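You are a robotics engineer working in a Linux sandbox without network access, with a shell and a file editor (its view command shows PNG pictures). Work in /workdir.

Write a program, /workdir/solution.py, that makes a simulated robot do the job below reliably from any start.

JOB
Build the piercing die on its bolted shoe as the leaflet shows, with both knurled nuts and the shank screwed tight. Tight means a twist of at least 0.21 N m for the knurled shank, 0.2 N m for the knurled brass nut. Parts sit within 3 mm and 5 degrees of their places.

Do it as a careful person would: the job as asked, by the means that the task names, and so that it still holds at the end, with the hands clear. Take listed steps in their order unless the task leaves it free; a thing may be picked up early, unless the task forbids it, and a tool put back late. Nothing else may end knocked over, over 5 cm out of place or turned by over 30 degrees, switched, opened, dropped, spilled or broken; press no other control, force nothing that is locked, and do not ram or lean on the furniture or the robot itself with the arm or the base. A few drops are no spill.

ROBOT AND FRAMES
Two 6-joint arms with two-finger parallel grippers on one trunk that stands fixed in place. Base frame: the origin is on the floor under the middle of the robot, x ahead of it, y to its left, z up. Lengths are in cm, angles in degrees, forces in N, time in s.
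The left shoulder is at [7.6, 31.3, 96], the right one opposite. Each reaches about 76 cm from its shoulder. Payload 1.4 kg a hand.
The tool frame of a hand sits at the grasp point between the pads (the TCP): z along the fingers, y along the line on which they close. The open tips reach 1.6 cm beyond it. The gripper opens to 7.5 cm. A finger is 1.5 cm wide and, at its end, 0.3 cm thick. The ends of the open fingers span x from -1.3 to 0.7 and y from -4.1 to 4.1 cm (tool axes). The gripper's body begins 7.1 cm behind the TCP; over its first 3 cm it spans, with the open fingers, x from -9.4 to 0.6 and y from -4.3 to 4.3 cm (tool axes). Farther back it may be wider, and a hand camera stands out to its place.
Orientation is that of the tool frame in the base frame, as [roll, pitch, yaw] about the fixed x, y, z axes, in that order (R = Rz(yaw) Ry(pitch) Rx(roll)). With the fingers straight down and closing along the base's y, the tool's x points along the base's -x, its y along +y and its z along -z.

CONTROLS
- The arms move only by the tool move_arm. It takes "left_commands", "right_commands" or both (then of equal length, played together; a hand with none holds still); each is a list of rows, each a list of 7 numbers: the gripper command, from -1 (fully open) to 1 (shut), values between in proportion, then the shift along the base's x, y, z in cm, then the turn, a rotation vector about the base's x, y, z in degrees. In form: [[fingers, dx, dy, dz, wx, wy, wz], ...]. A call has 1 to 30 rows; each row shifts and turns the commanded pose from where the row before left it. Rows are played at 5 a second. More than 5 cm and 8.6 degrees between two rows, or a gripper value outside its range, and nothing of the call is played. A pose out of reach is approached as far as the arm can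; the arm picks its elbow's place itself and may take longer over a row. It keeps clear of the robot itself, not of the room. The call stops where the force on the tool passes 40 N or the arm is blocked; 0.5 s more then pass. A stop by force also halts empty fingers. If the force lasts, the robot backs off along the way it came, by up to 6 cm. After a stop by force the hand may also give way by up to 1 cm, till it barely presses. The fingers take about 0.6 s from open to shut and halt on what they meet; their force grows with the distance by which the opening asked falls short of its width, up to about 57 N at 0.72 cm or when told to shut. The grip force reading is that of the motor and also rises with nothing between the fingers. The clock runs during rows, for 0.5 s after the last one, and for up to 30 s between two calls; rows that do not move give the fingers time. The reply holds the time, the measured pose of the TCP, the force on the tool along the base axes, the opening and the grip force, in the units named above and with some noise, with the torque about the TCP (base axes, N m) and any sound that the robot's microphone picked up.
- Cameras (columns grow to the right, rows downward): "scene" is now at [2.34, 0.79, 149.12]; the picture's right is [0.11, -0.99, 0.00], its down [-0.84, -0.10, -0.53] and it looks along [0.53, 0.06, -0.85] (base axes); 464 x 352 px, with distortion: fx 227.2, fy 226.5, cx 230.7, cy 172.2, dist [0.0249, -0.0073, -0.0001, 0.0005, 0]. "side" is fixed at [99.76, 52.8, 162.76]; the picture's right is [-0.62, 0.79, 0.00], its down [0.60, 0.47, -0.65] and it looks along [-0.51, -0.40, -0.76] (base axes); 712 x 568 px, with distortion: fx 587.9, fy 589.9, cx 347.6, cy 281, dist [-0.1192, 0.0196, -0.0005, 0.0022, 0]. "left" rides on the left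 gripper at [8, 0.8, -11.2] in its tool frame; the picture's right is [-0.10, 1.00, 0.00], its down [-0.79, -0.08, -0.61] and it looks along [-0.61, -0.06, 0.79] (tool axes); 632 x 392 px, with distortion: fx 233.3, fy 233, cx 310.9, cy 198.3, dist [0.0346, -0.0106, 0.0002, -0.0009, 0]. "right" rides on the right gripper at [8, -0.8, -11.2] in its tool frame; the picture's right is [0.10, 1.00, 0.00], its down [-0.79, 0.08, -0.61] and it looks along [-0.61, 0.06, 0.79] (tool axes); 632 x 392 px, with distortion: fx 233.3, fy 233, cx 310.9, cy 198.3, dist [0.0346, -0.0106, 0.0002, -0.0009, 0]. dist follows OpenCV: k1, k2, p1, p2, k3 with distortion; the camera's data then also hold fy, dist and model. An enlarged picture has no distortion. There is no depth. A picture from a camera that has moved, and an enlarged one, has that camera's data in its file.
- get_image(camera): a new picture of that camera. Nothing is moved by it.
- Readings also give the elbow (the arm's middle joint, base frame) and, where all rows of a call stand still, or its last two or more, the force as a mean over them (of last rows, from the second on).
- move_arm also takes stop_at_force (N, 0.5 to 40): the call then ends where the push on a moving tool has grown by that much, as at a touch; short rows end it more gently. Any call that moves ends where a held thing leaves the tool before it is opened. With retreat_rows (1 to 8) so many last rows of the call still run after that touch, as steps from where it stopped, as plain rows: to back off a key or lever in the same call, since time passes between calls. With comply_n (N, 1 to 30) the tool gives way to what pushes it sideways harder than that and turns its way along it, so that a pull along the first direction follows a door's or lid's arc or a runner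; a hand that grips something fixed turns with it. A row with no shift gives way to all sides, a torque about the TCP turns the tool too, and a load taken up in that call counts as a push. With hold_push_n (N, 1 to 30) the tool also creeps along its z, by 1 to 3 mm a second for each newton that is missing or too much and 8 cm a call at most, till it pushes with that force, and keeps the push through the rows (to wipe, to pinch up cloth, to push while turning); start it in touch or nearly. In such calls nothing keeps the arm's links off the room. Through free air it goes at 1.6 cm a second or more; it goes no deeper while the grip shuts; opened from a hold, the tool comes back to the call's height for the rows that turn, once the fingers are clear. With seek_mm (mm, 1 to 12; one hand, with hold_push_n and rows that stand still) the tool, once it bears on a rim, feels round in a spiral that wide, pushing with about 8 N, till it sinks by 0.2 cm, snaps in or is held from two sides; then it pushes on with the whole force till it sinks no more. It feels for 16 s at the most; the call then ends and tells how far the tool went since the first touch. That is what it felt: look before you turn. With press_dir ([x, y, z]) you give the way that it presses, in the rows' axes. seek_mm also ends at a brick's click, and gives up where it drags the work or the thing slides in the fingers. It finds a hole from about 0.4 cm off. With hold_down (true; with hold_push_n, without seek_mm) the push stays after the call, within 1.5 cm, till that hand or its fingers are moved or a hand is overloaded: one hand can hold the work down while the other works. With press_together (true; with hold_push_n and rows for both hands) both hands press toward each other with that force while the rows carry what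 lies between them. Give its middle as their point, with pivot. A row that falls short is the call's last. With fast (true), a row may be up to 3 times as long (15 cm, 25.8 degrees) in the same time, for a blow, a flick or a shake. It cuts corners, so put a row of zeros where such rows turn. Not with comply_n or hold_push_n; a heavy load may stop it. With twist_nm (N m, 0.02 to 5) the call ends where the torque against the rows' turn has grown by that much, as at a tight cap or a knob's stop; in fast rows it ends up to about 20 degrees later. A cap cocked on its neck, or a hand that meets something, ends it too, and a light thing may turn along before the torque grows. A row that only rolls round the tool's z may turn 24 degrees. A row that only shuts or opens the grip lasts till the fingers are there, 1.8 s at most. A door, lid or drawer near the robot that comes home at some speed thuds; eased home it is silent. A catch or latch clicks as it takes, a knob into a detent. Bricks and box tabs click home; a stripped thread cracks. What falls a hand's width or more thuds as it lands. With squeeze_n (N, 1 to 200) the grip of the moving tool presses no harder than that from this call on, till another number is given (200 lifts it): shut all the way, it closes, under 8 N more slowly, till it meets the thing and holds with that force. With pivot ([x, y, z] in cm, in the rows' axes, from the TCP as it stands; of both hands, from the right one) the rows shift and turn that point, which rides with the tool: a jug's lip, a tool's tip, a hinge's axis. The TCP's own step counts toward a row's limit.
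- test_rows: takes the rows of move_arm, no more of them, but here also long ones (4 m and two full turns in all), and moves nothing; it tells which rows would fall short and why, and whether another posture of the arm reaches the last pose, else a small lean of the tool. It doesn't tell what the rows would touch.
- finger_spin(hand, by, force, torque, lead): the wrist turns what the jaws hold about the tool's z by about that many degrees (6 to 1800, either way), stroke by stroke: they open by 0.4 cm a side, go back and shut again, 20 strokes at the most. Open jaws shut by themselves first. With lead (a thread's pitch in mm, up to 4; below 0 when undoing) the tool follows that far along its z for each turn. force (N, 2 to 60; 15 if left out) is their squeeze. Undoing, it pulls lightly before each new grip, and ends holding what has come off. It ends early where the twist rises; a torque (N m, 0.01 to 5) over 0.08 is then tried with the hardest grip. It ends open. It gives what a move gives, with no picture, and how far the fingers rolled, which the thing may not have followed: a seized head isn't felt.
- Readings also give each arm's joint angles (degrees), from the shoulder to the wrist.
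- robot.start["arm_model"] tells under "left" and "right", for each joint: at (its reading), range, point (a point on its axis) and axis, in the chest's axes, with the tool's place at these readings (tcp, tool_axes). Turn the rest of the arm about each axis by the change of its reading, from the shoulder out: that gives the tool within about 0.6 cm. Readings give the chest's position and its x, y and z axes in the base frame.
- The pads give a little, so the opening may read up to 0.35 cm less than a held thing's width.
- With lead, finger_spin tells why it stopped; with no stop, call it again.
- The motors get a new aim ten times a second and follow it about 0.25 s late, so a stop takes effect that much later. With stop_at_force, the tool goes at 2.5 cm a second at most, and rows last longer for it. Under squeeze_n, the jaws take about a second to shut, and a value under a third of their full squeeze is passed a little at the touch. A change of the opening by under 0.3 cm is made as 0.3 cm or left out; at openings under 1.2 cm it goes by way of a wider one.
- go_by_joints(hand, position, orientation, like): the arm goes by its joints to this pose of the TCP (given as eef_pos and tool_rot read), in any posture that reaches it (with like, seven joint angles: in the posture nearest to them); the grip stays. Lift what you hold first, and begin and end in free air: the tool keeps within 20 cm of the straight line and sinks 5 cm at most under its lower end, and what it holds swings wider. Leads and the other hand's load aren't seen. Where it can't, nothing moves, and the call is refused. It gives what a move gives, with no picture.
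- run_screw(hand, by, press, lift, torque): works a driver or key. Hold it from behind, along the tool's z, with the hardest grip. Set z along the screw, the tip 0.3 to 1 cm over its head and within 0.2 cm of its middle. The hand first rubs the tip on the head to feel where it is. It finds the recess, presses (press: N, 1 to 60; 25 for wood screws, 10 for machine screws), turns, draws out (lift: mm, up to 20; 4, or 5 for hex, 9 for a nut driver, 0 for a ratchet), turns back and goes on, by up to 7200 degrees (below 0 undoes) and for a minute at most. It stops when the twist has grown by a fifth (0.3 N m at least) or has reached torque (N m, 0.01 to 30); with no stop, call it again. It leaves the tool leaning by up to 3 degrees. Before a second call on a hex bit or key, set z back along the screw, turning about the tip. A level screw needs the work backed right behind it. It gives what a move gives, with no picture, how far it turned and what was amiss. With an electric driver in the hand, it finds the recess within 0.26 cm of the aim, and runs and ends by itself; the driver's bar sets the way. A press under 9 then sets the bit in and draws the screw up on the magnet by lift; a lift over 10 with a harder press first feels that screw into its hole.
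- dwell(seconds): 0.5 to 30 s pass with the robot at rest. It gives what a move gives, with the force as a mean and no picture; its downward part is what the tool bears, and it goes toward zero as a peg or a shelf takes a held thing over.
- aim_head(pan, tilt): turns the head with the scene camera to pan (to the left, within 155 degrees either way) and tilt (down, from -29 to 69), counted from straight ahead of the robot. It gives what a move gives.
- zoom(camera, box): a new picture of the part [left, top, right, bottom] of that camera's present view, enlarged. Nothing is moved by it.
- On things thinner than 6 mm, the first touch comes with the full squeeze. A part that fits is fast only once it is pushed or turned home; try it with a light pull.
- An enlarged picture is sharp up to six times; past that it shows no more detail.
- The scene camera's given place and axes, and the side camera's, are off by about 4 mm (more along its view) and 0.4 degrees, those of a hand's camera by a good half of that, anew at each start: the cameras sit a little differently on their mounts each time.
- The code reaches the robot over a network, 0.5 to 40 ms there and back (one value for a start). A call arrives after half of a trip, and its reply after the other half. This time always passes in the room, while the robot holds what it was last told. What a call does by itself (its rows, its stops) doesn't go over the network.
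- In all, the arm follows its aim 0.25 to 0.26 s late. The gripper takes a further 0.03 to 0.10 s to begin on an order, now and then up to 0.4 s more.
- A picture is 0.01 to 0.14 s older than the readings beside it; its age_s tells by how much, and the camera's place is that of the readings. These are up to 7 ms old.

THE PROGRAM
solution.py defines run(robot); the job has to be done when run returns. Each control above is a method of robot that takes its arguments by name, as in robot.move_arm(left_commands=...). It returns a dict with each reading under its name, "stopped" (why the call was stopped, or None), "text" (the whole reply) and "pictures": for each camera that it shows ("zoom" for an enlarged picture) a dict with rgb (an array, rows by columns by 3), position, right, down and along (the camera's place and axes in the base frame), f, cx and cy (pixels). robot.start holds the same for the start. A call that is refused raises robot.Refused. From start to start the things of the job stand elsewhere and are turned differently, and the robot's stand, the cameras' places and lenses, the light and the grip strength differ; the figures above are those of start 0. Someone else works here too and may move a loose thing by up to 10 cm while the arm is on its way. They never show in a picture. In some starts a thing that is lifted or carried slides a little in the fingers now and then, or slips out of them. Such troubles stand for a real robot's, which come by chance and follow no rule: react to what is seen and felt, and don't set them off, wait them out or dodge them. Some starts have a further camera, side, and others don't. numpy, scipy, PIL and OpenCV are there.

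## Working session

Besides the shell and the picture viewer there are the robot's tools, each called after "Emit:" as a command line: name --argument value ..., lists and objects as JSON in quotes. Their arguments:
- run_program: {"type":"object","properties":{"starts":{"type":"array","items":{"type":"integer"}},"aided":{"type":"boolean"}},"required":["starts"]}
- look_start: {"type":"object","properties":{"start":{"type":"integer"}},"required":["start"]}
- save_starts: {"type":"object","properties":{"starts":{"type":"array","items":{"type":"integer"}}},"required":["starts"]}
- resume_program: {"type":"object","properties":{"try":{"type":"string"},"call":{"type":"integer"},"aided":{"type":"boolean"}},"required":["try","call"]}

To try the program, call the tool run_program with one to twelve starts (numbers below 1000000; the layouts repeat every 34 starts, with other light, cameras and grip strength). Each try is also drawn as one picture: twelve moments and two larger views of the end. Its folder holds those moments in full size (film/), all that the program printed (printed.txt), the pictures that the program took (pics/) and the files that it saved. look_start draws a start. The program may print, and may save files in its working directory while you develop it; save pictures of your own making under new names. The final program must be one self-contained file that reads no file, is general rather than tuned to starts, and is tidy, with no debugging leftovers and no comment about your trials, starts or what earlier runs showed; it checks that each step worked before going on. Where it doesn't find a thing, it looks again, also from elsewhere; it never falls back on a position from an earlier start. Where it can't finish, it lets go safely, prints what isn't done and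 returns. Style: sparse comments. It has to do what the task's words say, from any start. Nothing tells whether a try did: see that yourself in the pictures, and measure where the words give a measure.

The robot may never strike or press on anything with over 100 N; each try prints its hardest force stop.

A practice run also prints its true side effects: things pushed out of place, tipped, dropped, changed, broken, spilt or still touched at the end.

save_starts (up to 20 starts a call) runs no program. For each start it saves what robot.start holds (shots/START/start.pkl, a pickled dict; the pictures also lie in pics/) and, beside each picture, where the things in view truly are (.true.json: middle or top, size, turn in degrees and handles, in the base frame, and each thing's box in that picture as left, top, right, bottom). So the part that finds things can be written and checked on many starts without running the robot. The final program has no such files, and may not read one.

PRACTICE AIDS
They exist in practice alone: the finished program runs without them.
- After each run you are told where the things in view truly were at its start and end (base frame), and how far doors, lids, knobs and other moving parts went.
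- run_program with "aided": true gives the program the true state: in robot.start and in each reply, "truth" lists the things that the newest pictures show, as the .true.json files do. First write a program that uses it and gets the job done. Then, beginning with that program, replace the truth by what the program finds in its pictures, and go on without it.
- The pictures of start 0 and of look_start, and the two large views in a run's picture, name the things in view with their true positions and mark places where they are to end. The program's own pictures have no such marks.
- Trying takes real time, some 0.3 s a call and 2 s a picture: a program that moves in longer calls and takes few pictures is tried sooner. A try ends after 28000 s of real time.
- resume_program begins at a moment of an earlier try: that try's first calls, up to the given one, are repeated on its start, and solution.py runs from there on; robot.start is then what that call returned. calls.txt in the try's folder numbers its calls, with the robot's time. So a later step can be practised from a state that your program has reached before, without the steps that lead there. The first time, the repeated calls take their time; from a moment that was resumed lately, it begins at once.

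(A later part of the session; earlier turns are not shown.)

```bash
cd /workdir; cat src/c_fit.py src/d_find.py
```

```text
# ---------------------------------------------------------------- fitting models to pictures

class View:
    """An undistorted picture and the pose of its camera."""

    def __init__(self, pic):
        self.f, self.centre = pic['f'], np.array([pic['cx'], pic['cy']])
        rgb = np.ascontiguousarray(pic['rgb'])
        if pic.get('dist') is not None:
            lens = np.array([[self.f, 0, pic['cx']], [0, pic.get('fy', self.f), pic['cy']], [0, 0, 1]])
            square = np.array([[self.f, 0, pic['cx']], [0, self.f, pic['cy']], [0, 0, 1]])
            rgb = cv2.undistort(rgb, lens, np.array(pic['dist'], float), None, square)
        u, _, v = np.linalg.svd(np.c_[pic['right'], pic['down'], pic['along']])
        self.pose = frame(pic['position'], u @ v)
        self.rgb = rgb
        self.size = np.array(rgb.shape[1::-1])
        soft = cv2.GaussianBlur(rgb.astype(np.float32), (0, 0), .8)
        self.tones = cv2.transform(soft, np.array([[.33, .34, .33], [.75, -.75, 0], [.4, .4, -.8]]))
        rows = self.tones[::4]
        grain = np.median((norm(np.diff(rows, axis=1)) / (rows[:, 1:, 0] + 25))[rows[:, 1:, 0] > 0])
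        self.faint = max(.012, 1.6 * grain)

    @property
    def eye(self):
        return self.pose[:3, 3]

    def project(self, P):
        C = apply(inv(self.pose), P)
        return C[..., :2] / np.maximum(C[..., 2:], 1e-3) * self.f + self.centre

    def ray(self, uv):
        uv = (np.asarray(uv, float) - self.centre) / self.f
        return np.concatenate([uv, np.ones(uv.shape[:-1] + (1,))], -1) @ self.pose[:3, :3].T

    def on_level(self, uv, z):
        d = self.ray(uv)
        return self.eye + d * ((z - self.eye[2]) / np.minimum(d[..., 2:], -1e-3))

    def inside(self, uv, margin=3):
        return np.all((uv > margin) & (uv < self.size - 1 - margin), -1)

    def normals(self, P, D):
        along = unit(self.project(P + .01 * D) - self.project(P))
        return np.c_[-along[:, 1], along[:, 0]]

    @cached_property
    def edges(self):
        """Edge direction at doubled angle, saturated in contrast."""
        gx, gy = (cv2.Sobel(self.tones, -1, *d) for d in ((1, 0), (0, 1)))
        scale = (8 * (self.tones[..., 0] + 25)) ** 2
        xx, yy, xy = (np.einsum('ijk,ijk->ij', a, b) / scale for a, b in ((gx, gx), (gy, gy), (gx, gy)))
        around = cv2.GaussianBlur(xx + yy, (0, 0), 2.5)
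        return np.dstack([xx - yy, 2 * xy]) / (.5 * (xx + yy) + around + np.float32(1.5 * self.faint) ** 2)[..., None]

    def nearest_edges(self, uv, n, reach):
        step = .5 if reach <= 4 else 1.0
        offsets = np.arange(-reach - 2 * step, reach + 2.1 * step, step)
        line = uv[:, None] + offsets[:, None] * n[:, None]
        along = 1.3 * np.c_[-n[:, 1], n[:, 0]][:, None]
        tones = sum(sample(self.tones, line + k * along) for k in (-1, 0, 1)) / 3
        slope = norm(tones[:, 2:] - tones[:, :-2]) / (2 * step)
        a, b, c = slope[:, :-2], slope[:, 1:-1], slope[:, 2:]
        contrast = b / (tones[:, 2:-2, 0] + 25)
        place = offsets[2:-2] + step * .5 * (a - c) / np.minimum(a - 2 * b + c, -1e-6)
        clear = contrast ** 2 / (contrast ** 2 + (2 * self.faint) ** 2)
        merit = ((b >= a) & (b > c) & (contrast > self.faint)) * clear * np.exp(-(place / reach) ** 2 * 1.5)
        rows, best = np.arange(len(uv)), merit.argmax(1)
        found = merit[rows, best] > 0
        return np.where(found, place[rows, best], 0), found * clear[rows, best]


def sample(image, uv):
    shape = uv.shape[:-1]
    uv = uv.reshape(-1, 2).astype(np.float32)
    rows = np.zeros((len(uv) // 512 + 1, 512, 2), np.float32)
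    rows.reshape(-1, 2)[:len(uv)] = uv
    got = cv2.remap(image, rows, None, cv2.INTER_LINEAR, borderMode=cv2.BORDER_REPLICATE)
    return got.reshape(len(rows) * 512, -1)[:len(uv)].reshape(shape + image.shape[2:])


def support(field, uv, n):
    """How well the edges of a picture run along model points with normals n, point by point."""
    both = sample(field, uv)
    return both[..., 0] * (n[:, 0] ** 2 - n[:, 1] ** 2) + both[..., 1] * 2 * n[:, 0] * n[:, 1]


def outline(view, body, others=(), spacing=4.0):
    """Points (body frame) on those edges of a body that a view shows, and the edges' directions."""
    step = spacing * norm(body.middle - view.eye) / view.f
    P, D = body.edges(view.eye, step)
    W = apply(body.pose, P)
    keep = view.inside(view.project(W)) & ((W - view.eye) @ view.pose[:3, 2] > 2)
    P, D, W = P[keep], D[keep], W[keep]
    for other in others:
        if other is not body and len(P):
            keep = ~other.hides(W, view.eye, .1 if other.name == 'hand' else -.015)
            P, D, W = P[keep], D[keep], W[keep]
    return P, D


def drawn(view, body, P, D, pose=None):
    pose = body.pose if pose is None else pose
    W = apply(pose, P)
    return view.project(W), view.normals(W, D @ pose[:3, :3].T)


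def match(view, body, others=()):
    """Mean edge support of a body as it is posed, and the number of points behind it."""
    P, D = outline(view, body, others, 2.5)
    if len(P) < 8:
        return 0.0, len(P)
    uv, n = drawn(view, body, P, D)
    return float(np.max([support(view.edges, uv + k * n, n) for k in (-.7, 0, .7)], 0).mean()), len(P)


def slide(field, uv, n, reach, blur):
    """Edge support for every shift of a drawn outline within reach (pixels)."""
    low = np.floor(uv.min(0)).astype(int) - int(2 * blur)
    size = np.ceil(uv.max(0)).astype(int) - low + 1 + int(2 * blur)
    at = np.rint(uv - low).astype(int)
    stencil = np.zeros((size[1], size[0], 2), np.float32)
    np.add.at(stencil, (at[:, 1], at[:, 0]), np.c_[n[:, 0] ** 2 - n[:, 1] ** 2, 2 * n[:, 0] * n[:, 1]] / len(uv))
    move = np.float32([[1, 0, reach - low[0]], [0, 1, reach - low[1]]])
    window = cv2.warpAffine(field, move, tuple(int(s) for s in size + 2 * reach), flags=cv2.INTER_NEAREST)
    return cv2.matchTemplate(window, cv2.GaussianBlur(stencil, (0, 0), blur), cv2.TM_CCORR)


def peak(score):
    _, best, _, at = cv2.minMaxLoc(score)
    return best, np.array(at, float)


def offset(body):
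    """Shift of the pivot and turn that have led a loosened body away from where it was expected."""
    return difference(body.expected, body.pose, body.pivot)


def carry(hand, pose, riders):
    move, hand.pose = pose @ inv(hand.pose), pose
    for rider in riders:
        rider.pose = move @ rider.pose
        if getattr(rider, 'expected', None) is not None:
            rider.expected = move @ rider.expected


def sensitivity(view, W, n, body, movers, hand, held):
    """How far points W of a body move in a picture, along n, for each shift and turn of the movers."""
    C = apply(inv(view.pose), W)
    pull = np.c_[n, -(n * C[:, :2]).sum(1) / C[:, 2]] * (view.f / C[:, 2:]) @ view.pose[:3, :3].T
    J = np.zeros((len(W), len(movers), 6))
    for mover, sign in ((body, 1), (None if body is held else hand, -1)):
        if mover in movers:
            J[:, movers.index(mover)] = sign * np.c_[pull, np.radians(np.cross(W - apply(mover.pose, mover.pivot), pull))]
    return J.reshape(len(W), -1)


def advance(movers, step, views, hand, held):
    for mover, d in zip(movers, step.reshape(-1, 6)):
        riders = [*views, *filter(None, [held])] if mover is hand else []
        carry(mover, nudged(mover.pose, d, apply(mover.pose, mover.pivot)), riders)


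def refine(views, bodies, others=(), reaches=(6, 4, 3, 2, 1.5, 1.5), hand=None, held=None):
    """Moves the loosened bodies till their edges lie on those of the views, which ride on the hand if one is given."""
    movers = [b for b in [*bodies, hand] if b is not None and b.give is not None]
    prior = block_diag(*(np.linalg.inv(b.give) for b in movers))
    everything = [*bodies, *(o for o in others if o not in bodies)]
    for k, reach in enumerate(reaches):
        if k % 3 == 0:
            lines = [(v, b, *outline(v, b, everything)) for v in views for b in bodies]
        rows = [(np.zeros((1, len(prior))), [0.], [0.])]
        for view, body, P, D in lines:
            if len(P) >= 4:
                uv, n = drawn(view, body, P, D)
                miss, weight = view.nearest_edges(uv, n, reach)
                J = sensitivity(view, apply(body.pose, P), n, body, movers, hand, held)
                rows.append((J, miss, weight / max(1, len(P) / 120)))
        J, miss, weight = (np.concatenate(v) for v in zip(*rows))
        back = -prior @ np.concatenate([offset(b) for b in movers])
        step, noise = np.zeros(len(prior)), max(.5, reach / 3)
        for _ in range(4):
            w = weight / (1 + ((miss - J @ step) / noise) ** 2) / (3 * noise) ** 2
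            info = prior + J.T @ (J * w[:, None])
            step = np.linalg.solve(info, back + J.T @ (w * miss))
        advance(movers, step, views, hand, held)
    spread = np.linalg.inv(info)
    for k, mover in enumerate(movers):
        mover.spread = spread[6 * k:6 * k + 6, 6 * k:6 * k + 6]


def agreement(view, bodies, others):
    found = [match(view, b, [*bodies, *others]) for b in bodies]
    return sum(score * count for score, count in found) / max(sum(count for _, count in found), 40)


def lock_on(views, bodies, others=(), hand=None, held=None):
    """Searches the first view over all the leeway of the bodies and the hand, fits there, and tells how well."""
    view = views[0]
    movers = [b for b in [*bodies, hand] if b is not None and b.give is not None]
    lines = [(b, *outline(view, b, [*bodies, *others])) for b in bodies]
    lines = [(*drawn(view, b, P, D), np.stack([sensitivity(view, apply(b.pose, P), np.tile(e, (len(P), 1)), b, movers, hand, held)
                                               for e in np.eye(2)], 1)) for b, P, D in lines if len(P)]
    if sum(len(line[0]) for line in lines) < 15:
        return 0.0
    uv, n, G = (np.concatenate(v) for v in zip(*lines))
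    give, mean = block_diag(*(b.give for b in movers)), G.mean(0)
    drift = mean @ give @ mean.T + np.eye(2)
    gain = give @ mean.T @ np.linalg.inv(drift)
    draws = np.random.default_rng(0).multivariate_normal(np.zeros(len(give)), give - gain @ mean @ give, 60, check_valid='ignore')
    draws[0] = 0
    warp = np.sqrt(np.mean(((G @ draws.T) * n[..., None]).sum(1) ** 2))
    scale = float(np.clip(2 / warp, .25, .7))
    field = cv2.resize(view.edges, None, fx=scale, fy=scale, interpolation=cv2.INTER_AREA)
    reach = int(min(3.5 * np.sqrt(drift.diagonal().max()) + 4, 260) * scale)
    grid = np.stack(np.meshgrid(*[np.arange(-reach, reach + 1) / scale] * 2), -1)
    likely = np.exp(-((grid @ np.linalg.inv(drift)) * grid).sum(-1) / 40).astype(np.float32)
    peaks = []
    for draw in draws[:int(np.clip(8 * (warp * scale) ** 2, 4, 60))]:
        score, at = peak(slide(field, (uv + G @ draw + .5) * scale - .5, n, reach, 1.2) * likely)
        peaks.append((score, draw + gain @ (at - reach) / scale))
    things = [*movers, *views, *filter(None, [held])]

    def state():
        return [(thing, thing.pose, getattr(thing, 'expected', None)) for thing in things]

    def restore(saved):
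        for thing, pose, expected in saved:
            thing.pose, thing.expected = pose, expected

    start, tried = state(), []
    for _, step in sorted(peaks, key=lambda p: -p[0])[:5] + [(0, 0 * draws[0])]:
        restore(start)
        advance(movers, step, views, hand, held)
        refine([view], bodies, others, (12, 9, 7, 5, 3, 2) if scale < .4 else (6, 4, 3, 2), hand, held)
        strain = sum(offset(b) @ np.linalg.solve(b.give, offset(b)) for b in movers if b is hand or len(movers) == 1)
        tried.append((agreement(view, bodies, others) - min(.004 * strain, .1), state()))
        if tried[-1][0] > .8:
            break
    score, best = max(tried, key=lambda t: t[0])
    restore(best)
    return score


# ---------------------------------------------------------------- finding things

CELL, CORNER, CELLS = .2, np.array([-10., -100.]), (550, 1000)
BENCH = np.array([[16, -95.], [78, 95.]])


def cells(P):
    at = ((P[..., :2] - CORNER) / CELL).astype(int)
    return np.clip(at[..., 0], 0, CELLS[0] - 1), np.clip(at[..., 1], 0, CELLS[1] - 1)


def relief(bodies):
    """The height of the table and all that is on it, cell by cell."""
    heights = np.full(CELLS, TABLE, np.float32)
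    for body in bodies:
        P = body.points()
        np.maximum.at(heights, cells(P), P[:, 2].astype(np.float32))
    return heights


def disc(radius):
    return cv2.getStructuringElement(cv2.MORPH_ELLIPSE, (2 * round(radius) + 1,) * 2)


class Overview(View):
    """Pictures from one place, joined into one that looks straight down, with maps of its colours."""

    SCALE = 12.0

    def __init__(self, views):
        eye, (low, high) = views[0].eye, BENCH
        f, (cy, cx) = self.SCALE * (eye[2] - TABLE), (high - eye[:2]) * self.SCALE
        size = tuple(int(s) for s in (high - low)[::-1] * self.SCALE)
        total = np.zeros(size[::-1] + (4,), np.float32)
        for view in views:
            free = np.pad(np.ones(view.size[::-1] - 2, np.uint8), 1)
            weight = np.minimum(cv2.distanceTransform(free, cv2.DIST_L2, 3), 10)[..., None]
            lens = np.array([[view.f, 0, view.centre[0]], [0, view.f, view.centre[1]], [0, 0, 1]])
            H = np.array([[f, 0, cx], [0, f, cy], [0, 0, 1]]) @ np.array([-Y, -X, -Z]) @ view.pose[:3, :3] @ np.linalg.inv(lens)
            total += cv2.warpPerspective(np.dstack([view.rgb * weight, weight]), H, size, flags=cv2.INTER_CUBIC)
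        rgb = np.clip(total[..., :3] / np.maximum(total[..., 3:], .1), 0, 255).astype(np.uint8)
        super().__init__(dict(rgb=rgb, f=f, cx=cx, cy=cy, position=eye, right=-Y, down=-X, along=-Z))
        self.seen = total[..., 3] > 1
        self.hues = -np.diff(np.log(cv2.GaussianBlur(rgb, (0, 0), 1) + np.float32(4)), axis=2)
        hues = self.hues[::3, ::3][self.seen[::3, ::3]]
        woody = hues[(hues[:, 1] > .1) & (hues[:, 1] < .6)]
        self.hues -= np.median(woody if len(woody) else hues, 0)
        self.tints = {name: np.clip(2.5 - 2 * np.hypot(self.hues[..., 0] - a, self.hues[..., 1] - b) / stray, 0, 1) * self.seen
                      for name, (a, b, stray) in TINTS.items()}
        self.strange = np.max([self.tints[name] for name in TINTS if name not in ('wood', 'beech')], 0)

    def table(self):
        """Corners of the table top."""
        wood = cv2.morphologyEx((self.tints['wood'] > .5).astype(np.uint8), cv2.MORPH_OPEN, np.ones((13, 13)))
        rim = max(cv2.findContours(wood, cv2.RETR_EXTERNAL, cv2.CHAIN_APPROX_SIMPLE)[0], key=cv2.contourArea)
        return self.on_level(cv2.convexHull(rim)[:, 0], TABLE)

    def keep_to(self, corners):
        self.corners = corners
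        top, over = (self.within(P) for P in (corners, np.vstack([corners, corners + 5 * Z])))
        self.strange *= cv2.erode(top, disc(8))
        for tint in self.tints.values():
            tint *= over

    def within(self, P):
        return cv2.fillConvexPoly(np.zeros(self.seen.shape, np.uint8), cv2.convexHull(self.project(P).astype(np.int32)), 1)

    def leaflet(self):
        """The leaflet's stand, from the lower rim of the largest pale patch at the back."""
        pale = (self.tints['grey'] > .5) & (self.tones[..., 0] > .8 * np.median(self.tones[..., 0][self.tints['wood'] > .5]))
        pale = cv2.morphologyEx(pale.astype(np.uint8), cv2.MORPH_OPEN, np.ones((3, 3)))
        _, labels, stats, _ = cv2.connectedComponentsWithStats(pale)
        back = [k for k in range(1, len(stats)) if stats[k, 2] > 25 * self.SCALE and stats[k, 1] < 5 * self.SCALE]
        if not back:
            return None
        patch = labels == max(back, key=lambda k: stats[k, 4])
        columns = np.flatnonzero(patch.any(0))
        rim = self.on_level(np.c_[columns, len(patch) - 1 - patch[::-1, columns].argmax(0)], TABLE)
        lines = [(a, unit(b - a)) for a, b in zip(rim[::5], rim[len(rim) // 3::5])]
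        on_line = max((rim[norm(np.cross(rim - a, d)) < .25] for a, d in lines), key=len)
        return Body(LEAFLET, flat(*(on_line[0] + on_line[-1]) / 2, heading(on_line[0] - on_line[-1])) @ frame(R=turn(X * 22)))

    def explain(self, body, others=()):
        """Takes a found body's edges and colour out of the search for further things."""
        mask = np.zeros(self.seen.shape, np.uint8)
        uv = np.rint(self.project(apply(body.pose, outline(self, body, others, 1)[0]))).astype(int)
        mask[uv[:, 1], uv[:, 0]] = 1
        self.edges[cv2.dilate(mask, disc(2)) > 0] = 0
        uv = self.project(body.points())
        uv = np.rint(uv[self.inside(uv)]).astype(int)
        mask[uv[:, 1], uv[:, 0]] = 1
        self.strange[cv2.dilate(mask, disc(7)) > 0] = 0
        if body.shape not in (SHOE, BLOCK):
            self.tints[body.shape.tint][cv2.dilate(mask, disc(2)) > 0] = 0

    def patches(self, tint=None, least=.25):
        """Middles and areas of the patches that no found body explains, largest first."""
        mask = (self.strange * (self.tints[tint] if tint else 1) > .5).astype(np.uint8)
        mask = cv2.morphologyEx(cv2.morphologyEx(mask, cv2.MORPH_OPEN, disc(1)), cv2.MORPH_CLOSE, disc(4))
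        _, _, stats, middles = cv2.connectedComponentsWithStats(mask)
        found = zip(middles[1:], stats[1:, 4] / self.SCALE ** 2)
        return sorted((p for p in found if p[1] > least), key=lambda p: -p[1])

    def hints(self, shape, rests, count):
        """Likely places and rests of a shape, by the rims and colour of its top alone, and the middle of each rest's top."""
        coarse = shape.radius > 5
        step = 5 if coarse else 2 if len(rests) > 1 else 1
        field = cv2.GaussianBlur(self.edges, (0, 0), .6 * step + .3).reshape(-1, 2)
        tint = self.tints[shape.tint]
        near = cv2.blur(tint, (int(self.SCALE * (4 if coarse else 1.5)),) * 2)
        spots = np.argwhere(near[::step, ::step] > (.4 if coarse else .2))[:, ::-1] * step
        best, which, tops = np.zeros(len(spots)), np.zeros(len(spots), int), []
        for k, rest in enumerate(rests):
            body = Body(shape, rest)
            P, D = body.edges(body.middle + 50 * Z, max(.15, shape.radius / 15))
            P, D = apply(rest, P), D @ rest[:3, :3].T
            tops.append(np.array([*body.middle[:2], np.median(P[:, 2])]))
            level = abs(P[:, 2] - tops[k][2]) < .4
            face = body.points(600)
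            face = face[face[:, 2] > tops[k][2] - .2][:30]
            scale = -self.f / (self.eye[2] - TABLE - tops[k][2])

            def places(points, spots):
                uv = np.rint((points - tops[k])[:, 1::-1] * scale).astype(int)
                return (spots @ (1, self.size[0]))[:, None] + uv @ (1, self.size[0])

            cover = tint.ravel().take(places(face, spots), mode='clip').mean(1)
            good = np.flatnonzero(cover > (.55 if coarse else .25))
            a, b = D[level, 0], -D[level, 1]
            rims = field.take(places(P[level], spots[good]), 0, mode='clip').reshape(len(good), 2 * len(a))
            score = rims @ np.c_[a * a - b * b, 2 * a * b].ravel().astype(np.float32) / len(a) * np.minimum(cover[good], .8)
            better = score > best[good]
            best[good[better]], which[good[better]] = score[better], k
        found = []
        while len(found) < count and len(best) and best.max() > .04:
            i = best.argmax()
            found.append((spots[i], which[i]))
            best[norm(spots - spots[i]) < self.SCALE * min(shape.radius * .6, 1.5)] = 0
        return found, tops

    def rate(self, body, others):
        P, D = outline(self, body, others, 2)
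        share = len(P) / max(len(outline(self, body, (), 2)[0]), 1)
        uv, n = drawn(self, body, P, D)
        seen = sample(self.seen.astype(np.uint8), uv) > 0
        face = body.points(150)
        face = face[~np.any([o.hides(face, self.eye, 0) for o in others] + [np.zeros(len(face))], 0)]
        if seen.sum() < 12 or len(face) < 10:
            return 0.0
        rims = np.max([support(self.edges, uv + k * n, n) for k in (-.7, 0, .7)], 0)[seen].mean()
        cover = sample(self.tints[body.shape.tint], self.project(face)).mean()
        return rims * min(1, .4 + cover * (3 if body.shape is PILLAR else 1.2)) * min(1, .5 + share * seen.mean())

    def aimed(self, body):
        """Shifts a body by up to 1.5 cm to where its whole outline fits best, and tells how well."""
        P, D = outline(self, body, (), 3)
        if len(P) < 8:
            return 0.0
        uv, n = drawn(self, body, P, D)
        score, at = peak(slide(self.edges, uv, n, 18, 1.2))
        body.pose = shifted(body.pose, self.on_level(self.project(body.middle) + at - 18, body.middle[2]) - body.middle)
        return score

    def search(self, shape, rests, known, count):
        """Fitted and rated bodies of a shape, on the table or on known things."""
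        heights, found = relief(known), []
        hints, tops = self.hints(shape, rests, count)
        if shape.round:
            hints += [(uv, 0) for uv, _ in self.patches(shape.tint)[:count] if all(norm(uv - h[0]) > 5 for h in hints)]
        for uv, k in hints:
            levels = np.arange(TABLE + 14, TABLE + .5, -.05)
            below = heights[cells(self.on_level(uv, levels[:, None] + tops[k][2]))]
            perches = [*below[abs(below - levels) < .04][:1]] if shape.radius < 3.5 else []
            for z in [TABLE] + perches:
                tries = range(len(rests)) if shape.round else {k, (k + len(rests) // 2) % len(rests)} if shape is RACK else [k]
                bodies = [Body(shape, shifted(rests[i], self.on_level(uv, z + tops[i][2]) - tops[i])) for i in tries]
                for body in sorted(bodies, key=self.aimed)[-2:] if shape.round or shape is RACK else bodies:
                    near = [o for o in known if norm((o.middle - body.middle)[:2]) < o.shape.radius + shape.radius + 12]
                    refine([self], [body.loosen(leeway((.5, .5, 0), (0, 0, 8)))], near, (4, 3, 2, 1.5) if len(rests) > 1 else (2, 1.5))
                    if inland(self.corners, body.middle) > 0 and not any(clash(body, o) for o in near):
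                        found.append((self.rate(body, near), body))
        return found


def inland(corners, p):
    return cv2.pointPolygonTest(corners[:, :2].astype(np.float32), (float(p[0]), float(p[1])), True)


def clash(a, b):
    if norm(a.middle - b.middle) > a.shape.radius + b.shape.radius:
        return False
    small, large = sorted((a, b), key=lambda body: body.shape.radius)
    P = small.points(300)
    return np.mean(large.distance(P) < -.15) > .04 or (large.shape.round and np.mean(
        norm(np.cross(P - large.position, large.axis)) < large.shape.grip.width / 2) > .5 and abs(a.middle - b.middle)[2] < 1.5)


def rests_of(shape, fallen=False):
    """The poses in which a shape may rest on a level top at the origin."""
    if not shape.round:
        return [flat(0, 0, 0, yaw) for yaw in np.arange(0, 360 if shape is RACK else 180, 40 / shape.radius)]
    if not fallen:
        return [np.eye(4)]
    span = 180 if shape in (BUTTON, SPRING, PILLAR) else 360
    return [flat(0, 0, 0, yaw) @ shape.lying for yaw in np.arange(0, span, min(20, 25 / shape.radius))]


def take_overview(robot, pan=0, tilt=57):
    robot.aim_head(pan=pan, tilt=tilt)
    whole = View(robot.get_image(camera='scene')['pictures']['scene'])
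    uv = whole.project(np.stack(np.meshgrid(np.arange(19, 77, 2.), np.arange(-82, 83, 2.), TABLE + 1), -1).reshape(-1, 3))
    uv = uv[whole.inside(uv, -4)]
    (w, h), tiles = whole.size * whole.f / 1100, []
    for top in np.arange(max(uv[:, 1].min() - 6, 0), uv[:, 1].max(), h - 4):
        band = np.clip(uv[abs(uv[:, 1] - top - h / 2) < h / 2 + 6, 0], 0, whole.size[0])
        top = min(top, whole.size[1] - h)
        for left in np.linspace(band.min(), band.max() - w, int((np.ptp(band) - 4) / (w - 4)) + 1):
            box = np.round([left, top, left + w, top + h], 1).tolist()
            tiles.append(View(robot.zoom(camera='scene', box=box)['pictures']['zoom']))
    overview = Overview(tiles)
    overview.keep_to(overview.table())
    return overview


def find_parts(overview, known, wanted):
    """Finds as many as it can of the wanted shapes, the plain ones first so that they explain their edges."""
    known, wanted, found = list(known), list(wanted), []

    def accept(score, body):
        note('  found %s %.2f' % (body.name, score), body.position, 'lying' if is_lying(body.pose) else '')  # dev
        wanted.remove(body.shape)
        found.append(body)
        known.append(body)
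        overview.explain(body, known)

    def racked(rack):
        for x, bore in RACK_HOLES:
            for shape in (PILLAR, PUNCH):
                if shape in wanted and 0 < bore - shape.solids[0].outside[1, 1] < .2:
                    body = Body(shape, rack.pose @ frame((x, 0, .6))).loosen(leeway((.1, .1, 0), (2, 2, 0)), Z)
                    refine([overview], [body], known, (4, 3, 2, 1.5))
                    if overview.rate(body, known) > .25:
                        accept(overview.rate(body, known), body)

    for body in known:
        overview.explain(body, known)
    for group in ([SHOE], [RACK], [HOLDER], [STRIPPER], [BLOCK], [DISC, SPRING, SPACER, BUSH, NUT, SHANK], [BUTTON], [PIN]):
        rated = [hit for shape in group if shape in wanted for fallen in ((False, True) if shape in (SHANK, PIN) else (False,))
                 for hit in overview.search(shape, rests_of(shape, fallen), known, wanted.count(shape) + 4)]
        for score, body in sorted(rated, key=lambda hit: -hit[0]):
            if score > .3 and body.shape in wanted and not any(clash(body, other) for other in known):
                accept(score, body)
        for rack in [body for body in known if body.shape is RACK and RACK in group]:
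            racked(rack)
    return found
```

```bash
cd /workdir; cat src/e_arm.py src/f_plan.py
```

```text
# ---------------------------------------------------------------- the arms

# Joints: azimuth, shoulder, elbow, wrist pitch, wrist yaw, roll.
LIMITS = np.array([[-140, -84, 22, -86, -86, -116], [140, 114, 171, 86, 86, 116]], float)
OVERRUN = np.array([4, 2, 6, 1.5, 1.5, 1.5])
PLAY = np.array([.28, 1.15, .42, .45, .5, .42])
LASH = np.array([.16, 0, 0, 0, .09, .05])
FLEX = np.array([.05, .07, .02, 0, 0, 0])
SCATTER = np.array([.08, .2, .25, .15, .12, .12])
STIFFNESS = np.array([80, 80, 80, 10, 10, 10])
DOWN = frame(R=np.diag([-1., 1, -1]))
TOOL = frame((-4.4, 0, -16.63)) @ DOWN
UPPER, FORE = 26.4, np.array([24.5, 0, 6])
WIDEST, TIP = 7.5, 1.6
FINGER_RIMS = Shape('fingers', [Lines([[(x, side * (WIDEST / 2 + y), z) for x, y, z in line] for side in (1, -1) for line in (
    ((.65, .353, 1.1), (.65, .719, -1)), ((.65, .973, -1.7), (.65, 2.014, -4.2)), ((-1.6, .031, .5), (-4.35, .221, -2.5)))])])


class Trouble(Exception):
    """A step did not work out."""


def base_of(side):
    return np.array([6., 30 * side, 96])


def forward(side, q):
    a, s, e, w, v, r = np.moveaxis(q, -1, 0)
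    return (frame(base_of(side)) @ hinge(2, a) @ frame(2 * X) @ hinge(1, s) @ frame(UPPER * Z) @ hinge(1, e - 90)
            @ frame(FORE) @ hinge(1, w - 90) @ frame(-7.4 * Z) @ hinge(0, v) @ hinge(2, r) @ TOOL)


def inverse(side, T):
    """Joint angles for tool poses; the elbow is straight for those out of reach."""
    W = T @ inv(TOOL)
    x, y, z = np.moveaxis(W[..., :3, 3] - base_of(side), -1, 0)
    a = np.arctan2(y, x)
    M = hinge(2, -np.degrees(a)) @ W
    pitch = np.arctan2(M[..., 0, 2], M[..., 2, 2])
    x, z, fore = np.hypot(x, y) - 2 + 7.4 * np.sin(pitch), z + 7.4 * np.cos(pitch), norm(FORE)
    bend = np.arccos(np.clip((x * x + z * z - UPPER ** 2 - fore ** 2) / (2 * UPPER * fore), -1, 1))
    s = np.arctan2(x, z) - np.arctan2(fore * np.sin(bend), UPPER + fore * np.cos(bend))
    e = bend + np.arctan2(FORE[2], FORE[0])
    return np.degrees(np.stack([a, s, e, pitch - s - e + np.pi, -np.arcsin(np.clip(M[..., 1, 2], -1, 1)),
                                np.arctan2(M[..., 1, 0], M[..., 1, 1])], -1))


def slack(q):
    return np.minimum(q - LIMITS[0], LIMITS[1] - q).min(-1)


def jacobian(side, q, point=np.zeros(3)):
    T = forward(side, q + .01 * np.eye(7, 6))
    return np.array([difference(T[6], moved, point) for moved in T[:6]]).T / .01


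def eased(rows):
    """Shares of a way after each of about so many rows, starting and ending gently."""
    steps = np.ones(int(np.ceil(rows)) + (rows > 1))
    steps[[0, -1]] = .5
    return np.cumsum(steps) / steps.sum()


def hand_shape(opening):
    return Shape('hand', [Finger(1, opening), Finger(-1, opening), Slab(10.4, max(8.8, opening + 6), -8.8, -6.1, x=-4.4)])


class Arm:
    """One arm, with estimates of its joints' play, of how its readings err, and of the pose of what it holds."""

    def __init__(self, robot, name):
        self.robot, self.name, self.side = robot, name, 1 if name == 'left' else -1
        self.home = np.array([82. * self.side, 0, 100, 80, 0, 0])
        # The error: offsets of the six joints, a shift of the base, and a shift and turn that hold only nearby.
        self.error = np.zeros(15)
        self.nearby = leeway(.35, .45)
        self.doubt = block_diag(np.eye(6) * 1.5 ** 2, np.diag([1, 1, .1]), self.nearby)
        self.held = self.in_hand = self.q = self.command = None
        self.fingers, self.load, self.gears = -1.0, 0.0, np.zeros(6)
        # A joint comes to rest at its command plus its bias and sag, short by its play.
        self.bias, self.play = np.zeros(6), PLAY.copy()
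        self.joint_doubt = np.array([np.diag([0, (.15 * play) ** 2]) for play in PLAY])
        self.read(robot.start)
        self.lens = View(robot.start['pictures'][name])
        self.lens.pose = self.mount = inv(forward(self.side, self.motors)) @ self.lens.pose

    def read(self, reply):
        R = Rotation.from_euler('xyz', reply[self.name + '_tool_rot'], degrees=True).as_matrix()
        self.motors = inverse(self.side, frame(reply[self.name + '_eef_pos'], R))
        if self.command is None or reply.get('stopped') or 'out of reach' in reply.get('text', ''):
            self.command = self.motors
            self.joint_doubt[:, 0, 0] += 1
        self.gears = np.clip(self.gears, self.motors - LASH, self.motors + LASH)
        q = self.gears - FLEX * np.clip(self.command - self.motors, -5, 5)
        if self.q is not None:
            moved = difference(forward(self.side, self.q), forward(self.side, q))
            keep = np.r_[np.ones(9), np.full(6, np.exp(-norm(moved[:3]) / 60 - norm(moved[3:]) / 150))]
            self.error *= keep
            self.doubt *= np.outer(keep, keep)
            self.doubt[9:, 9:] += self.nearby * (1 - keep[-1] ** 2)
        self.q, self.opening, self.reply = q, reply[self.name + '_gripper_width'], reply
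        self.force = np.array(reply[self.name + '_ft_force'])
        self.bring_along()

    def bring_along(self):
        if self.held:
            self.held.pose = self.pose @ self.in_hand

    def pose_at(self, q):
        T = forward(self.side, q + self.error[:6])
        T[..., :3, 3] += self.error[6:9] + self.error[9:12]
        T[..., :3, :3] = turn(self.error[12:]) @ T[..., :3, :3]
        return T

    def joints_for(self, T):
        T = shifted(T, -self.error[6:9] - self.error[9:12])
        T[..., :3, :3] = turn(-self.error[12:]) @ T[..., :3, :3]
        return inverse(self.side, T) - self.error[:6]

    @property
    def pose(self):
        return self.pose_at(self.q)

    # ------------------------------------------------------------ seeing

    def error_map(self):
        return np.c_[jacobian(self.side, self.q + self.error[:6]), np.eye(6, 3), np.eye(6)]

    def hand(self):
        """The hand as a body that a fit may move."""
        H = self.error_map()
        return Body(hand_shape(self.opening), self.pose).loosen(H @ self.doubt @ H.T + leeway(.05, .1), np.zeros(3))

    def learn(self, hand):
        gain = self.doubt @ self.error_map().T @ np.linalg.inv(hand.give)
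        self.error += gain @ offset(hand)
        self.doubt -= gain @ (hand.give - hand.spread) @ gain.T
        self.error[9:] += difference(self.pose, hand.pose)
        self.bring_along()

    def picture(self, points, margin):
        """An enlarged view that takes in some points and a margin (cm) around them."""
        points = apply(inv(self.pose), points)
        uv, pad = self.lens.project(points), margin * self.lens.f / norm(points - self.lens.eye)[:, None]
        low, high = (np.clip(v, 0, self.lens.size) for v in ((uv - pad).min(0), (uv + pad).max(0)))
        size = self.lens.size * np.clip(((high - low) / self.lens.size).max(), 1 / 6, .9)
        corner = np.clip((low + high - size) / 2, 0, self.lens.size - size)
        view = View(self.robot.zoom(camera=self.name, box=np.r_[corner, corner + size].round(1).tolist())['pictures']['zoom'])
        view.pose = self.pose @ self.mount
        return view

    def find_fingers(self):
        """Measures where the camera sits, from the outline of the open fingers."""
        view = self.picture(apply(self.pose, FINGER_RIMS.solids[0].lines.reshape(-1, 3)), .6)
        fingers = Body(FINGER_RIMS, self.pose).loosen(leeway(.25, 0))
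        if lock_on([view], [fingers]) < .55:
            return False
        refine([view], [fingers], (), (2, 1.5))
        self.lens.pose = self.mount = shifted(self.mount, -apply(inv(self.pose), fingers.position))
        return True

    # ------------------------------------------------------------ moving

    def rows_to(self, command, fast=False):
        command = np.clip(command, LIMITS[0] - OVERRUN, LIMITS[1] + OVERRUN)
        d, self.command = difference(forward(self.side, self.command), forward(self.side, command)), command
        parts = int(max(norm(d[:3]) / 4.9, norm(d[3:]) / 8.5) / (3 if fast else 1)) + 1
        return [[self.fingers, *(d / parts).tolist()]] * parts

    def send(self, rows, **options):
        for k in range(0, len(rows), 30):
            self.read(self.robot.move_arm(**{self.name + '_commands': rows[k:k + 30]}, **options))
            if self.reply['stopped']:
                return False
        return True

    def sag(self, q):
        if not self.load:
            return np.zeros(6)
        rise = jacobian(self.side, q, apply(self.in_hand, self.held.shape.centre))[2] / 100
        return -np.degrees(np.degrees(rise) * self.load / STIFFNESS)

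    def follow(self, path, touching=False, opening=None, **options):
        """Leads the joints along a path, each aimed ahead by its play, after the fingers if an opening is given."""
        rows, start, last, rest, way = [], self.q, self.q, self.motors, np.zeros(6)
        if opening is not None:
            self.set_opening(opening)
            rows.append([self.fingers] + [0.] * 6)
        for q in path:
            going = abs(q - last) > .3 * SCATTER
            way, last = np.where(going, np.sign(q - last), way), np.where(going, q, last)
            lead = self.play * way - self.bias - self.sag(q)
            self.gears = np.where(going, q + FLEX * lead, self.gears)
            rest = np.where(going, self.gears + LASH * way, rest)
            rows += self.rows_to(rest + lead, 'fast' in options)
        self.gears = self.gears - 2 * LASH * way * (abs(last - start) > 1)
        expected = self.command - lead
        if not self.send(rows, **options):
            return False
        self.lag = expected - self.motors
        self.joint_doubt[:, 0, 0] += np.minimum(.02 + .01 * abs(self.q - start).max(), .3) ** 2
        for j in np.flatnonzero(way * (not touching)):
            h, P = np.array([1, -way[j]]), self.joint_doubt[j]
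            gain = P @ h / (h @ P @ h + SCATTER[j] ** 2)
            self.bias[j] -= gain[0] * self.lag[j]
            self.play[j] = np.clip(self.play[j] - gain[1] * self.lag[j], .4 * PLAY[j], 2 * PLAY[j])
            self.joint_doubt[j] = P - np.outer(gain, h @ P) + np.diag([0, .01 * PLAY[j]]) ** 2
        note('      move', way.astype(int), 'lag', self.lag, 'bias', self.bias, 'play', self.play)  # dev
        return True

    def bear(self, load):
        self.joint_doubt[:, 0, 0] += (.3 * self.sag(self.q)) ** 2
        self.load = load
        self.joint_doubt[:, 0, 0] += (.3 * self.sag(self.q)) ** 2

    def sweep(self, corners):
        """The path along straight lines in joint space."""
        path = []
        for a, b in zip(corners, corners[1:]):
            T = forward(self.side, np.linspace(a, b, 5))
            steps = np.array([difference(A, B) for A, B in zip(T, T[1:])])
            rows = 4 * max(norm(steps[:, :3]).max() / 4.3, norm(steps[:, 3:]).max() / 7.6)
            path += list(a + np.outer(eased(rows), b - a)) if rows > .01 else []
        return path or [corners[-1]]

    def line(self, goal, pace, point=np.zeros(3)):
        """The path that takes a point of the tool straight to where it is in the goal pose."""
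        d, pivot = difference(self.pose, goal, point), apply(self.pose, point)
        shares = eased(max(norm(d[:3]) / pace, norm(d[3:]) / 7, .5))
        path = self.joints_for(np.array([nudged(self.pose, d * share, pivot) for share in shares]))
        if slack(path[-1]) < -3.5:
            raise Trouble('out of reach')
        return path

    def glide(self, goal, pace=1.5, touching=False):
        return self.follow(self.line(goal, pace), touching)

    def trim(self, goal, weights, point=np.zeros(3), tries=3):
        """Corrects the pose with those joints that promise the least weighted miss, till that miss is below one."""
        for _ in range(tries):
            miss = weights @ difference(self.pose, goal, point)
            if norm(miss) < 1:
                break
            J = weights @ jacobian(self.side, self.q + self.error[:6], point)
            plans = []
            for code in range(64):
                used = J * (code >> np.arange(6) & 1)
                step = np.linalg.solve(used.T @ used + .05 * np.eye(6), used.T @ miss)
                plans.append((norm(miss - used @ step) ** 2 + .6 * np.sum((used * SCATTER) ** 2), code, step))
            _, code, step = min(plans)
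            if not code:
                break
            if not self.follow(self.sweep([self.q, self.q + step])):
                return False
        return True

    def shoulder_way(self, q, point):
        """How the shoulder turns, and how the pose changes at a point of the tool, for each cm that this point rises by it."""
        way = jacobian(self.side, q + self.error[:6], point)[:, 1]
        return np.eye(6)[1] / way[2], way / way[2]

    def dip(self, depth, point, touching=True):
        """Lowers a point of the tool by the shoulder alone, whose arc does not stray as a straight way does."""
        step = -depth * self.shoulder_way(self.q, point)[0]
        return self.follow(self.q + np.outer(eased(abs(depth) / .5), step), touching)

    def set_opening(self, opening):
        """The opening that the next move brings about."""
        self.fingers = float(np.clip(1 - 2 * opening / WIDEST, -1, 1))

    def work_fingers(self, opening):
        self.set_opening(opening)
        self.send([[self.fingers] + [0.] * 6])


# ---------------------------------------------------------------- planning

MARGINS = (0, .2, .4, .6, 1., 1.6, 2.4)
TIGHTNESS = np.array([np.inf, 10, 5, 2.5, 1.3, .5, .15, 0])
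EYE = np.array([8, 0, -11.2])
DETOUR = 3.5

# One carry: the part is taken at the pose `start`, with the tool at `grasp` in its frame, and brought to the pose `end`.
Carry = namedtuple('Carry', 'cost arm grasp start end final')


def spaced(a, b, step):
    return np.linspace(a, b, int((b - a) / step) + 2)


@lru_cache
def hand_cloud(opening):
    """Points on the hand, its camera and the wrist (tool frame), and the room that each should keep beneath it."""
    points = []
    for z in (1.6, 1.2, .6, -.2, -1.3, -2.3, -3.3, -4.2, -5, -5.8):
        xs = spaced(Finger.back(z) + .05, .6, .5 if z > 0 else 1.1)
        points += [(x, side * (opening / 2 + u), z) for x in xs for u in (0, Finger.thickness(z)) for side in (1, -1)]
    half = max(4.6, opening / 2 + 3.2)
    points += [(x, y, -6.1) for x in spaced(-9.8, 1, 1.4) for y in spaced(-half, half, 1.4)]
    points += [(x, y, -8.8) for x in (-9.8, 1) for y in spaced(-half, half, 1.4)]
    points += [(x, y, z) for x, z in ((3, -12), (5, -11.5), (7, -10.3), (8.5, -10.3), (9.6, -11.5), (9.6, -13.5)) for y in (-2, 0, 2)]
    points += [(7.5 * np.cos(a) - 4.4, 7.5 * np.sin(a), z) for a in np.arange(0, 6.2, .4) for z in (-15, -22)]
    points = np.array(points)
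    return points, .02 + .055 * (TIP - points[:, 2])


def placed(T, P):
    return P @ np.swapaxes(T[..., :3, :3], -1, -2) + T[..., None, :3, 3]


class Room:
    """Height maps of the things on the table, widened by each margin."""

    def __init__(self, bodies):
        heights = relief(bodies)
        (x0, x1), (y0, y1) = cells(np.array([[-10, -41], [14, 41.]]))
        heights[x0:x1, y0:y1] = 92
        self.maps = [cv2.dilate(heights, disc(margin / CELL)) for margin in MARGINS]

    def gap(self, P, margin=-1):
        return P[..., 2] - self.maps[margin][cells(P)]

    def clearance(self, T, opening):
        """How many of the margins the hand keeps in each of the poses T."""
        cloud, sink = hand_cloud(round(opening, 1))
        kept = np.zeros(len(T), int)
        for first in range(0, len(T), 500):
            rows = np.arange(first, min(first + 500, len(T)))
            P = placed(T[rows], cloud)
            at, z = np.ravel_multi_index(cells(P), CELLS), P[..., 2] - sink
            for k in reversed(range(len(MARGINS))):
                free = (z > self.maps[k].take(at)).all(1)
                kept[rows[free]] = k + 1
                rows, at, z = rows[~free], at[~free], z[~free]
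        return kept

    def hidden(self, T, point):
        """The share of the way from a point to the hand's camera that is barred."""
        way = placed(T, EYE[None]) - point
        return (self.gap(point + np.linspace(.12, .8, 14)[:, None] * way, 1) < 0).mean(-1)


def upright_grasp(shape, tilt):
    cross, sine = np.clip(tilt / 45, -.3, .42), np.sin(np.radians(tilt))
    height = shape.grip.tip + max((.6 - cross) * sine, -(.55 + cross) * sine)
    return frame(height * Z) @ hinge(1, -tilt) @ DOWN @ frame((-cross, 0, -TIP))


def cross_grasp(shape, tilt):
    """A hold on a turned part that lies on its side."""
    grip = shape.grip
    height = max((grip.low + grip.high) / 2, grip.high - 1.3)
    bite = min(.8, apply(shape.lying, height * Z)[2] - .35)
    return frame(height * Z) @ hinge(1, -tilt) @ DOWN @ frame((.1 * bite, 0, bite - TIP))


def grasps_of(shape, fallen):
    grasps = [upright_grasp(shape, tilt) for tilt in range(-30, 51, 5)]
    # The camera has to see past the block to the end of the shoe, and both ends of the holder.
    if shape is BLOCK:
        grasps = [shifted(G, -2 * X) for G in grasps]
    if shape is HOLDER:
        grasps = [hinge(2, yaw) @ G for yaw in range(45, 136, 15) for G in grasps]
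    if fallen:
        grasps += [cross_grasp(shape, side * tilt) for tilt in range(35, 146, 5) for side in (1, -1)]
    cloud, sink = hand_cloud(round(shape.grip.width + 1.2, 1))
    body = Shape('', [Round([(0, shape.grip.width / 2), (shape.high[2], shape.grip.width / 2)])]) if shape.round else shape
    return np.array([G for G in grasps if (body.distance(apply(G, cloud)) > sink).all()])


def is_lying(pose):
    return abs(pose[2, 2]) < .6


def equivalents(shape, pose):
    """The poses that look like this one and in which the fingers close level."""
    if not shape.round:
        return pose @ hinge(2, np.array([0, 180]))
    if is_lying(pose):
        poses = frame(pose[:3, 3], swing(X, pose[:3, 2] * (1, 1, 0)) @ turn(Y * angle(Z, pose[:3, 2]))) @ hinge(2, np.array([0, 180]))
    else:
        poses = frame(pose[:3, 3], None if pose[2, 2] > 0 else turn(180 * Y)) @ hinge(2, np.arange(0, 360, 12))
    if shape in REVERSIBLE:
        poses = np.concatenate([poses, poses @ frame(shape.high[2] * Z) @ hinge(1, 180)])
        poses = poses[poses[:, 2, 2] > -.6]
    return poses


class Station:
    """A place where a part is taken or set down, with the cost of each arm and grasp there."""

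    def __init__(self, room, arms, shape, grasps, poses, spare, rise, easy_tilt=30, extra=0.0, sight=None, wound=False):
        self.poses = poses
        T = poses[:, None] @ grasps
        tilt = np.degrees(np.arccos(np.clip(-T[..., 2, 2], -1, 1)))
        cost = np.full((len(arms),) + tilt.shape, np.inf)
        for k, arm in enumerate(arms):
            low, high = arm.joints_for(T), arm.joints_for(shifted(T, rise * Z))
            room_left = np.minimum(slack(low), slack(high))
            strain = 3 * np.maximum(1 - room_left / 10, 0) ** 2 + np.maximum(45 - low[..., 2], 0) / 15
            strain = strain + wound * np.maximum(60 - low[..., 5], 0) / 60
            cost[k] = np.where((room_left > 0) & (tilt < 62), strain + (tilt / easy_tilt) ** 2, np.inf)
        some = np.isfinite(cost).any(0)
        sight = apply(poses[0], (0, 0, shape.high[2] / 2)) if sight is None else sight
        cost[:, some] += (TIGHTNESS[room.clearance(T[some], min(shape.grip.width + spare, WIDEST))]
                          + np.minimum(12 * room.hidden(shifted(T[some], 2 * Z), sight), 3))
        cost += np.reshape(extra, (-1, 1))
        self.cost, self.best = cost.min(1), cost.argmin(1)


def free_spots(room, corners, shape, start):
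    """Open places on the table: the best of each strip in front of the robot, and one near the part."""
    P = np.stack(np.meshgrid(np.arange(26, 48, 1.), np.arange(-50, 51, 1.), TABLE + .3), -1).reshape(-1, 3)
    reach = cv2.distanceTransform((room.maps[0] < TABLE + .1).astype(np.uint8), cv2.DIST_L2, 5)[cells(P)] * CELL
    reach = np.minimum(reach, [inland(corners, p) - 2 for p in P])
    merit = np.minimum(reach, 11) - .03 * abs(P[:, 0] - 38) - .01 * norm(P - start)
    picks = [np.argmax(np.where(abs(P[:, 1] - y) <= 8, merit, -99)) for y in (-40, -24, -8, 8, 24, 40)]
    return [P[k] - .3 * Z for k in picks if reach[k] > 2.5]


def relay_stations(room, corners, arms, body, grasps):
    shape, stations = body.shape, []
    for spot in free_spots(room, corners, shape, body.middle):
        rests = [shifted(rest, spot) for rest in ([flat(0, 0, 0, yaw) for yaw in range(0, 180, 15)] if not shape.round else [
            flat(0, 0, 0, yaw) @ shape.lying for yaw in range(0, 360, 30)] if body.axis[2] < .6 else [])]
        for rest in rests:
            P = apply(rest, shape.skin[:200])
            if room.maps[4][cells(P)].max() < TABLE + .1 and min(inland(corners, p) for p in P[:20]) > 3:
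                stations.append(Station(room, arms, shape, grasps, equivalents(shape, rest), 1.2, 5))
        if shape.round and shape not in UNSTEADY:
            leans = [0] + ([8, -8, 16, -16] if body.axis[2] < .6 and shape is SHANK else [])
            poses = [equivalents(shape, frame(spot + Z * shape.high[0] * np.sin(np.radians(abs(lean))))) @ hinge(1, lean) for lean in leans]
            extra = np.repeat(np.square(leans) / 100, len(poses[0]))
            stations.append(Station(room, arms, shape, grasps, np.concatenate(poses), 1.2, 5, extra=extra))
    return stations


def plan_carry(room, corners, arms, body, goal=None, shunned=()):
    """The first carry of the cheapest way to bring a part to a goal station, or else to any open place."""
    shape = body.shape
    grasps = grasps_of(shape, body.axis[2] < .6)
    start = Station(room, arms, shape, grasps, equivalents(shape, body.pose), 1.2, 5)
    for arm, grasp in shunned:
        start.cost[arms.index(arm)] += 3 * (norm((grasps - grasp).reshape(-1, 16)) < .6)
    end = goal(grasps) if goal else None

    def link(a, b, rest=0.0):
        total = a.cost + b.cost
        k, g = np.unravel_index(total.argmin(), total.shape)
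        return Carry(total[k, g] + rest, arms[k], grasps[g], a.poses[a.best[k, g]], b.poses[b.best[k, g]], b is end)

    options = [link(start, end)] if end else []
    if not end or options[0].cost > start.cost.min() + end.cost.min() + DETOUR:
        relays = relay_stations(room, corners, arms, body, grasps)
        rests = np.array([DETOUR + link(relay, end).cost if end else 0.0 for relay in relays])
        if end and relays:
            costs = np.array([relay.cost.ravel() for relay in relays])
            hops = np.array([(costs + cost).min(1) for cost in costs]) + DETOUR
            for _ in range(2):
                rests = np.minimum(rests, (hops + rests).min(1))
        options += [link(start, relay, rest) for relay, rest in zip(relays, rests)]
    best = min(options, key=lambda carry: carry.cost, default=None)
    return best if best and np.isfinite(best.cost) else None


def lifted(arm, q, level, inward=0.0):
    """The joints with the tool raised to a level: straight up as far as they reach, then by the shoulder."""
    T = arm.pose_at(q)
    out = (T[:3, 3] - base_of(arm.side)) * (1, 1, 0)
    way = Z * max(level - T[2, 3], 0) - unit(out) * np.clip(norm(out) - 35, 0, inward)
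    for step in arm.joints_for(np.array([shifted(T, way * share) for share in np.linspace(.1, 1, 10)])):
        if slack(step) < min(slack(q), 0) - .5:
            break
        q = step
    return q - np.eye(6)[1] * np.degrees(max(level - arm.pose_at(q)[2, 3], 0) / norm(out))


def route(room, arm, goal, opening):
    """Corners in joint space of the lowest way to a goal on which the hand and its load stay well clear."""
    cloud, sink = hand_cloud(round(opening, 1))
    if arm.held:
        load = apply(arm.in_hand, arm.held.shape.skin[:200])
        cloud, sink = np.vstack([cloud, load]), np.r_[sink, np.zeros(len(load))]
    options = []
    lowest = min(arm.pose[2, 3], arm.pose_at(goal)[2, 3])
    for inward in (0, 10):
        for level in np.arange(lowest, 109, 2.):
            corners = [arm.q, lifted(arm, arm.q, level, inward), lifted(arm, goal, level, inward), goal]
            across = np.linspace(*corners[1:3], int(abs(corners[2] - corners[1]).max() / 2.5) + 2)
            ends = np.vstack([np.linspace(*corners[:2], 5), np.linspace(*corners[2:], 5)])
            lack = max(2 - (room.gap(placed(arm.pose_at(across), cloud)) - sink).min(), 0)
            lack += max(-(room.gap(placed(arm.pose_at(ends), cloud), 2) - sink).min(), 0)
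            options.append((round(lack, 1), len(options), corners))
            if lack == 0:
                return corners
    return min(options)[2]


def seat_station(room, arms, seat, pose):
    """The station at a seat, whose pose is given, as a function of the grasps."""
    poses = equivalents(seat.shape, shifted(pose, seat.drop * Z))
    rise = seat.entry - seat.z - seat.drop + 2
    return lambda grasps: Station(room, arms, seat.shape, grasps, poses, .7, rise, 20,
                                  sight=pose[:3, 3] + Z * (seat.entry - seat.z + .5), wound=seat.shape in THREADED)
```

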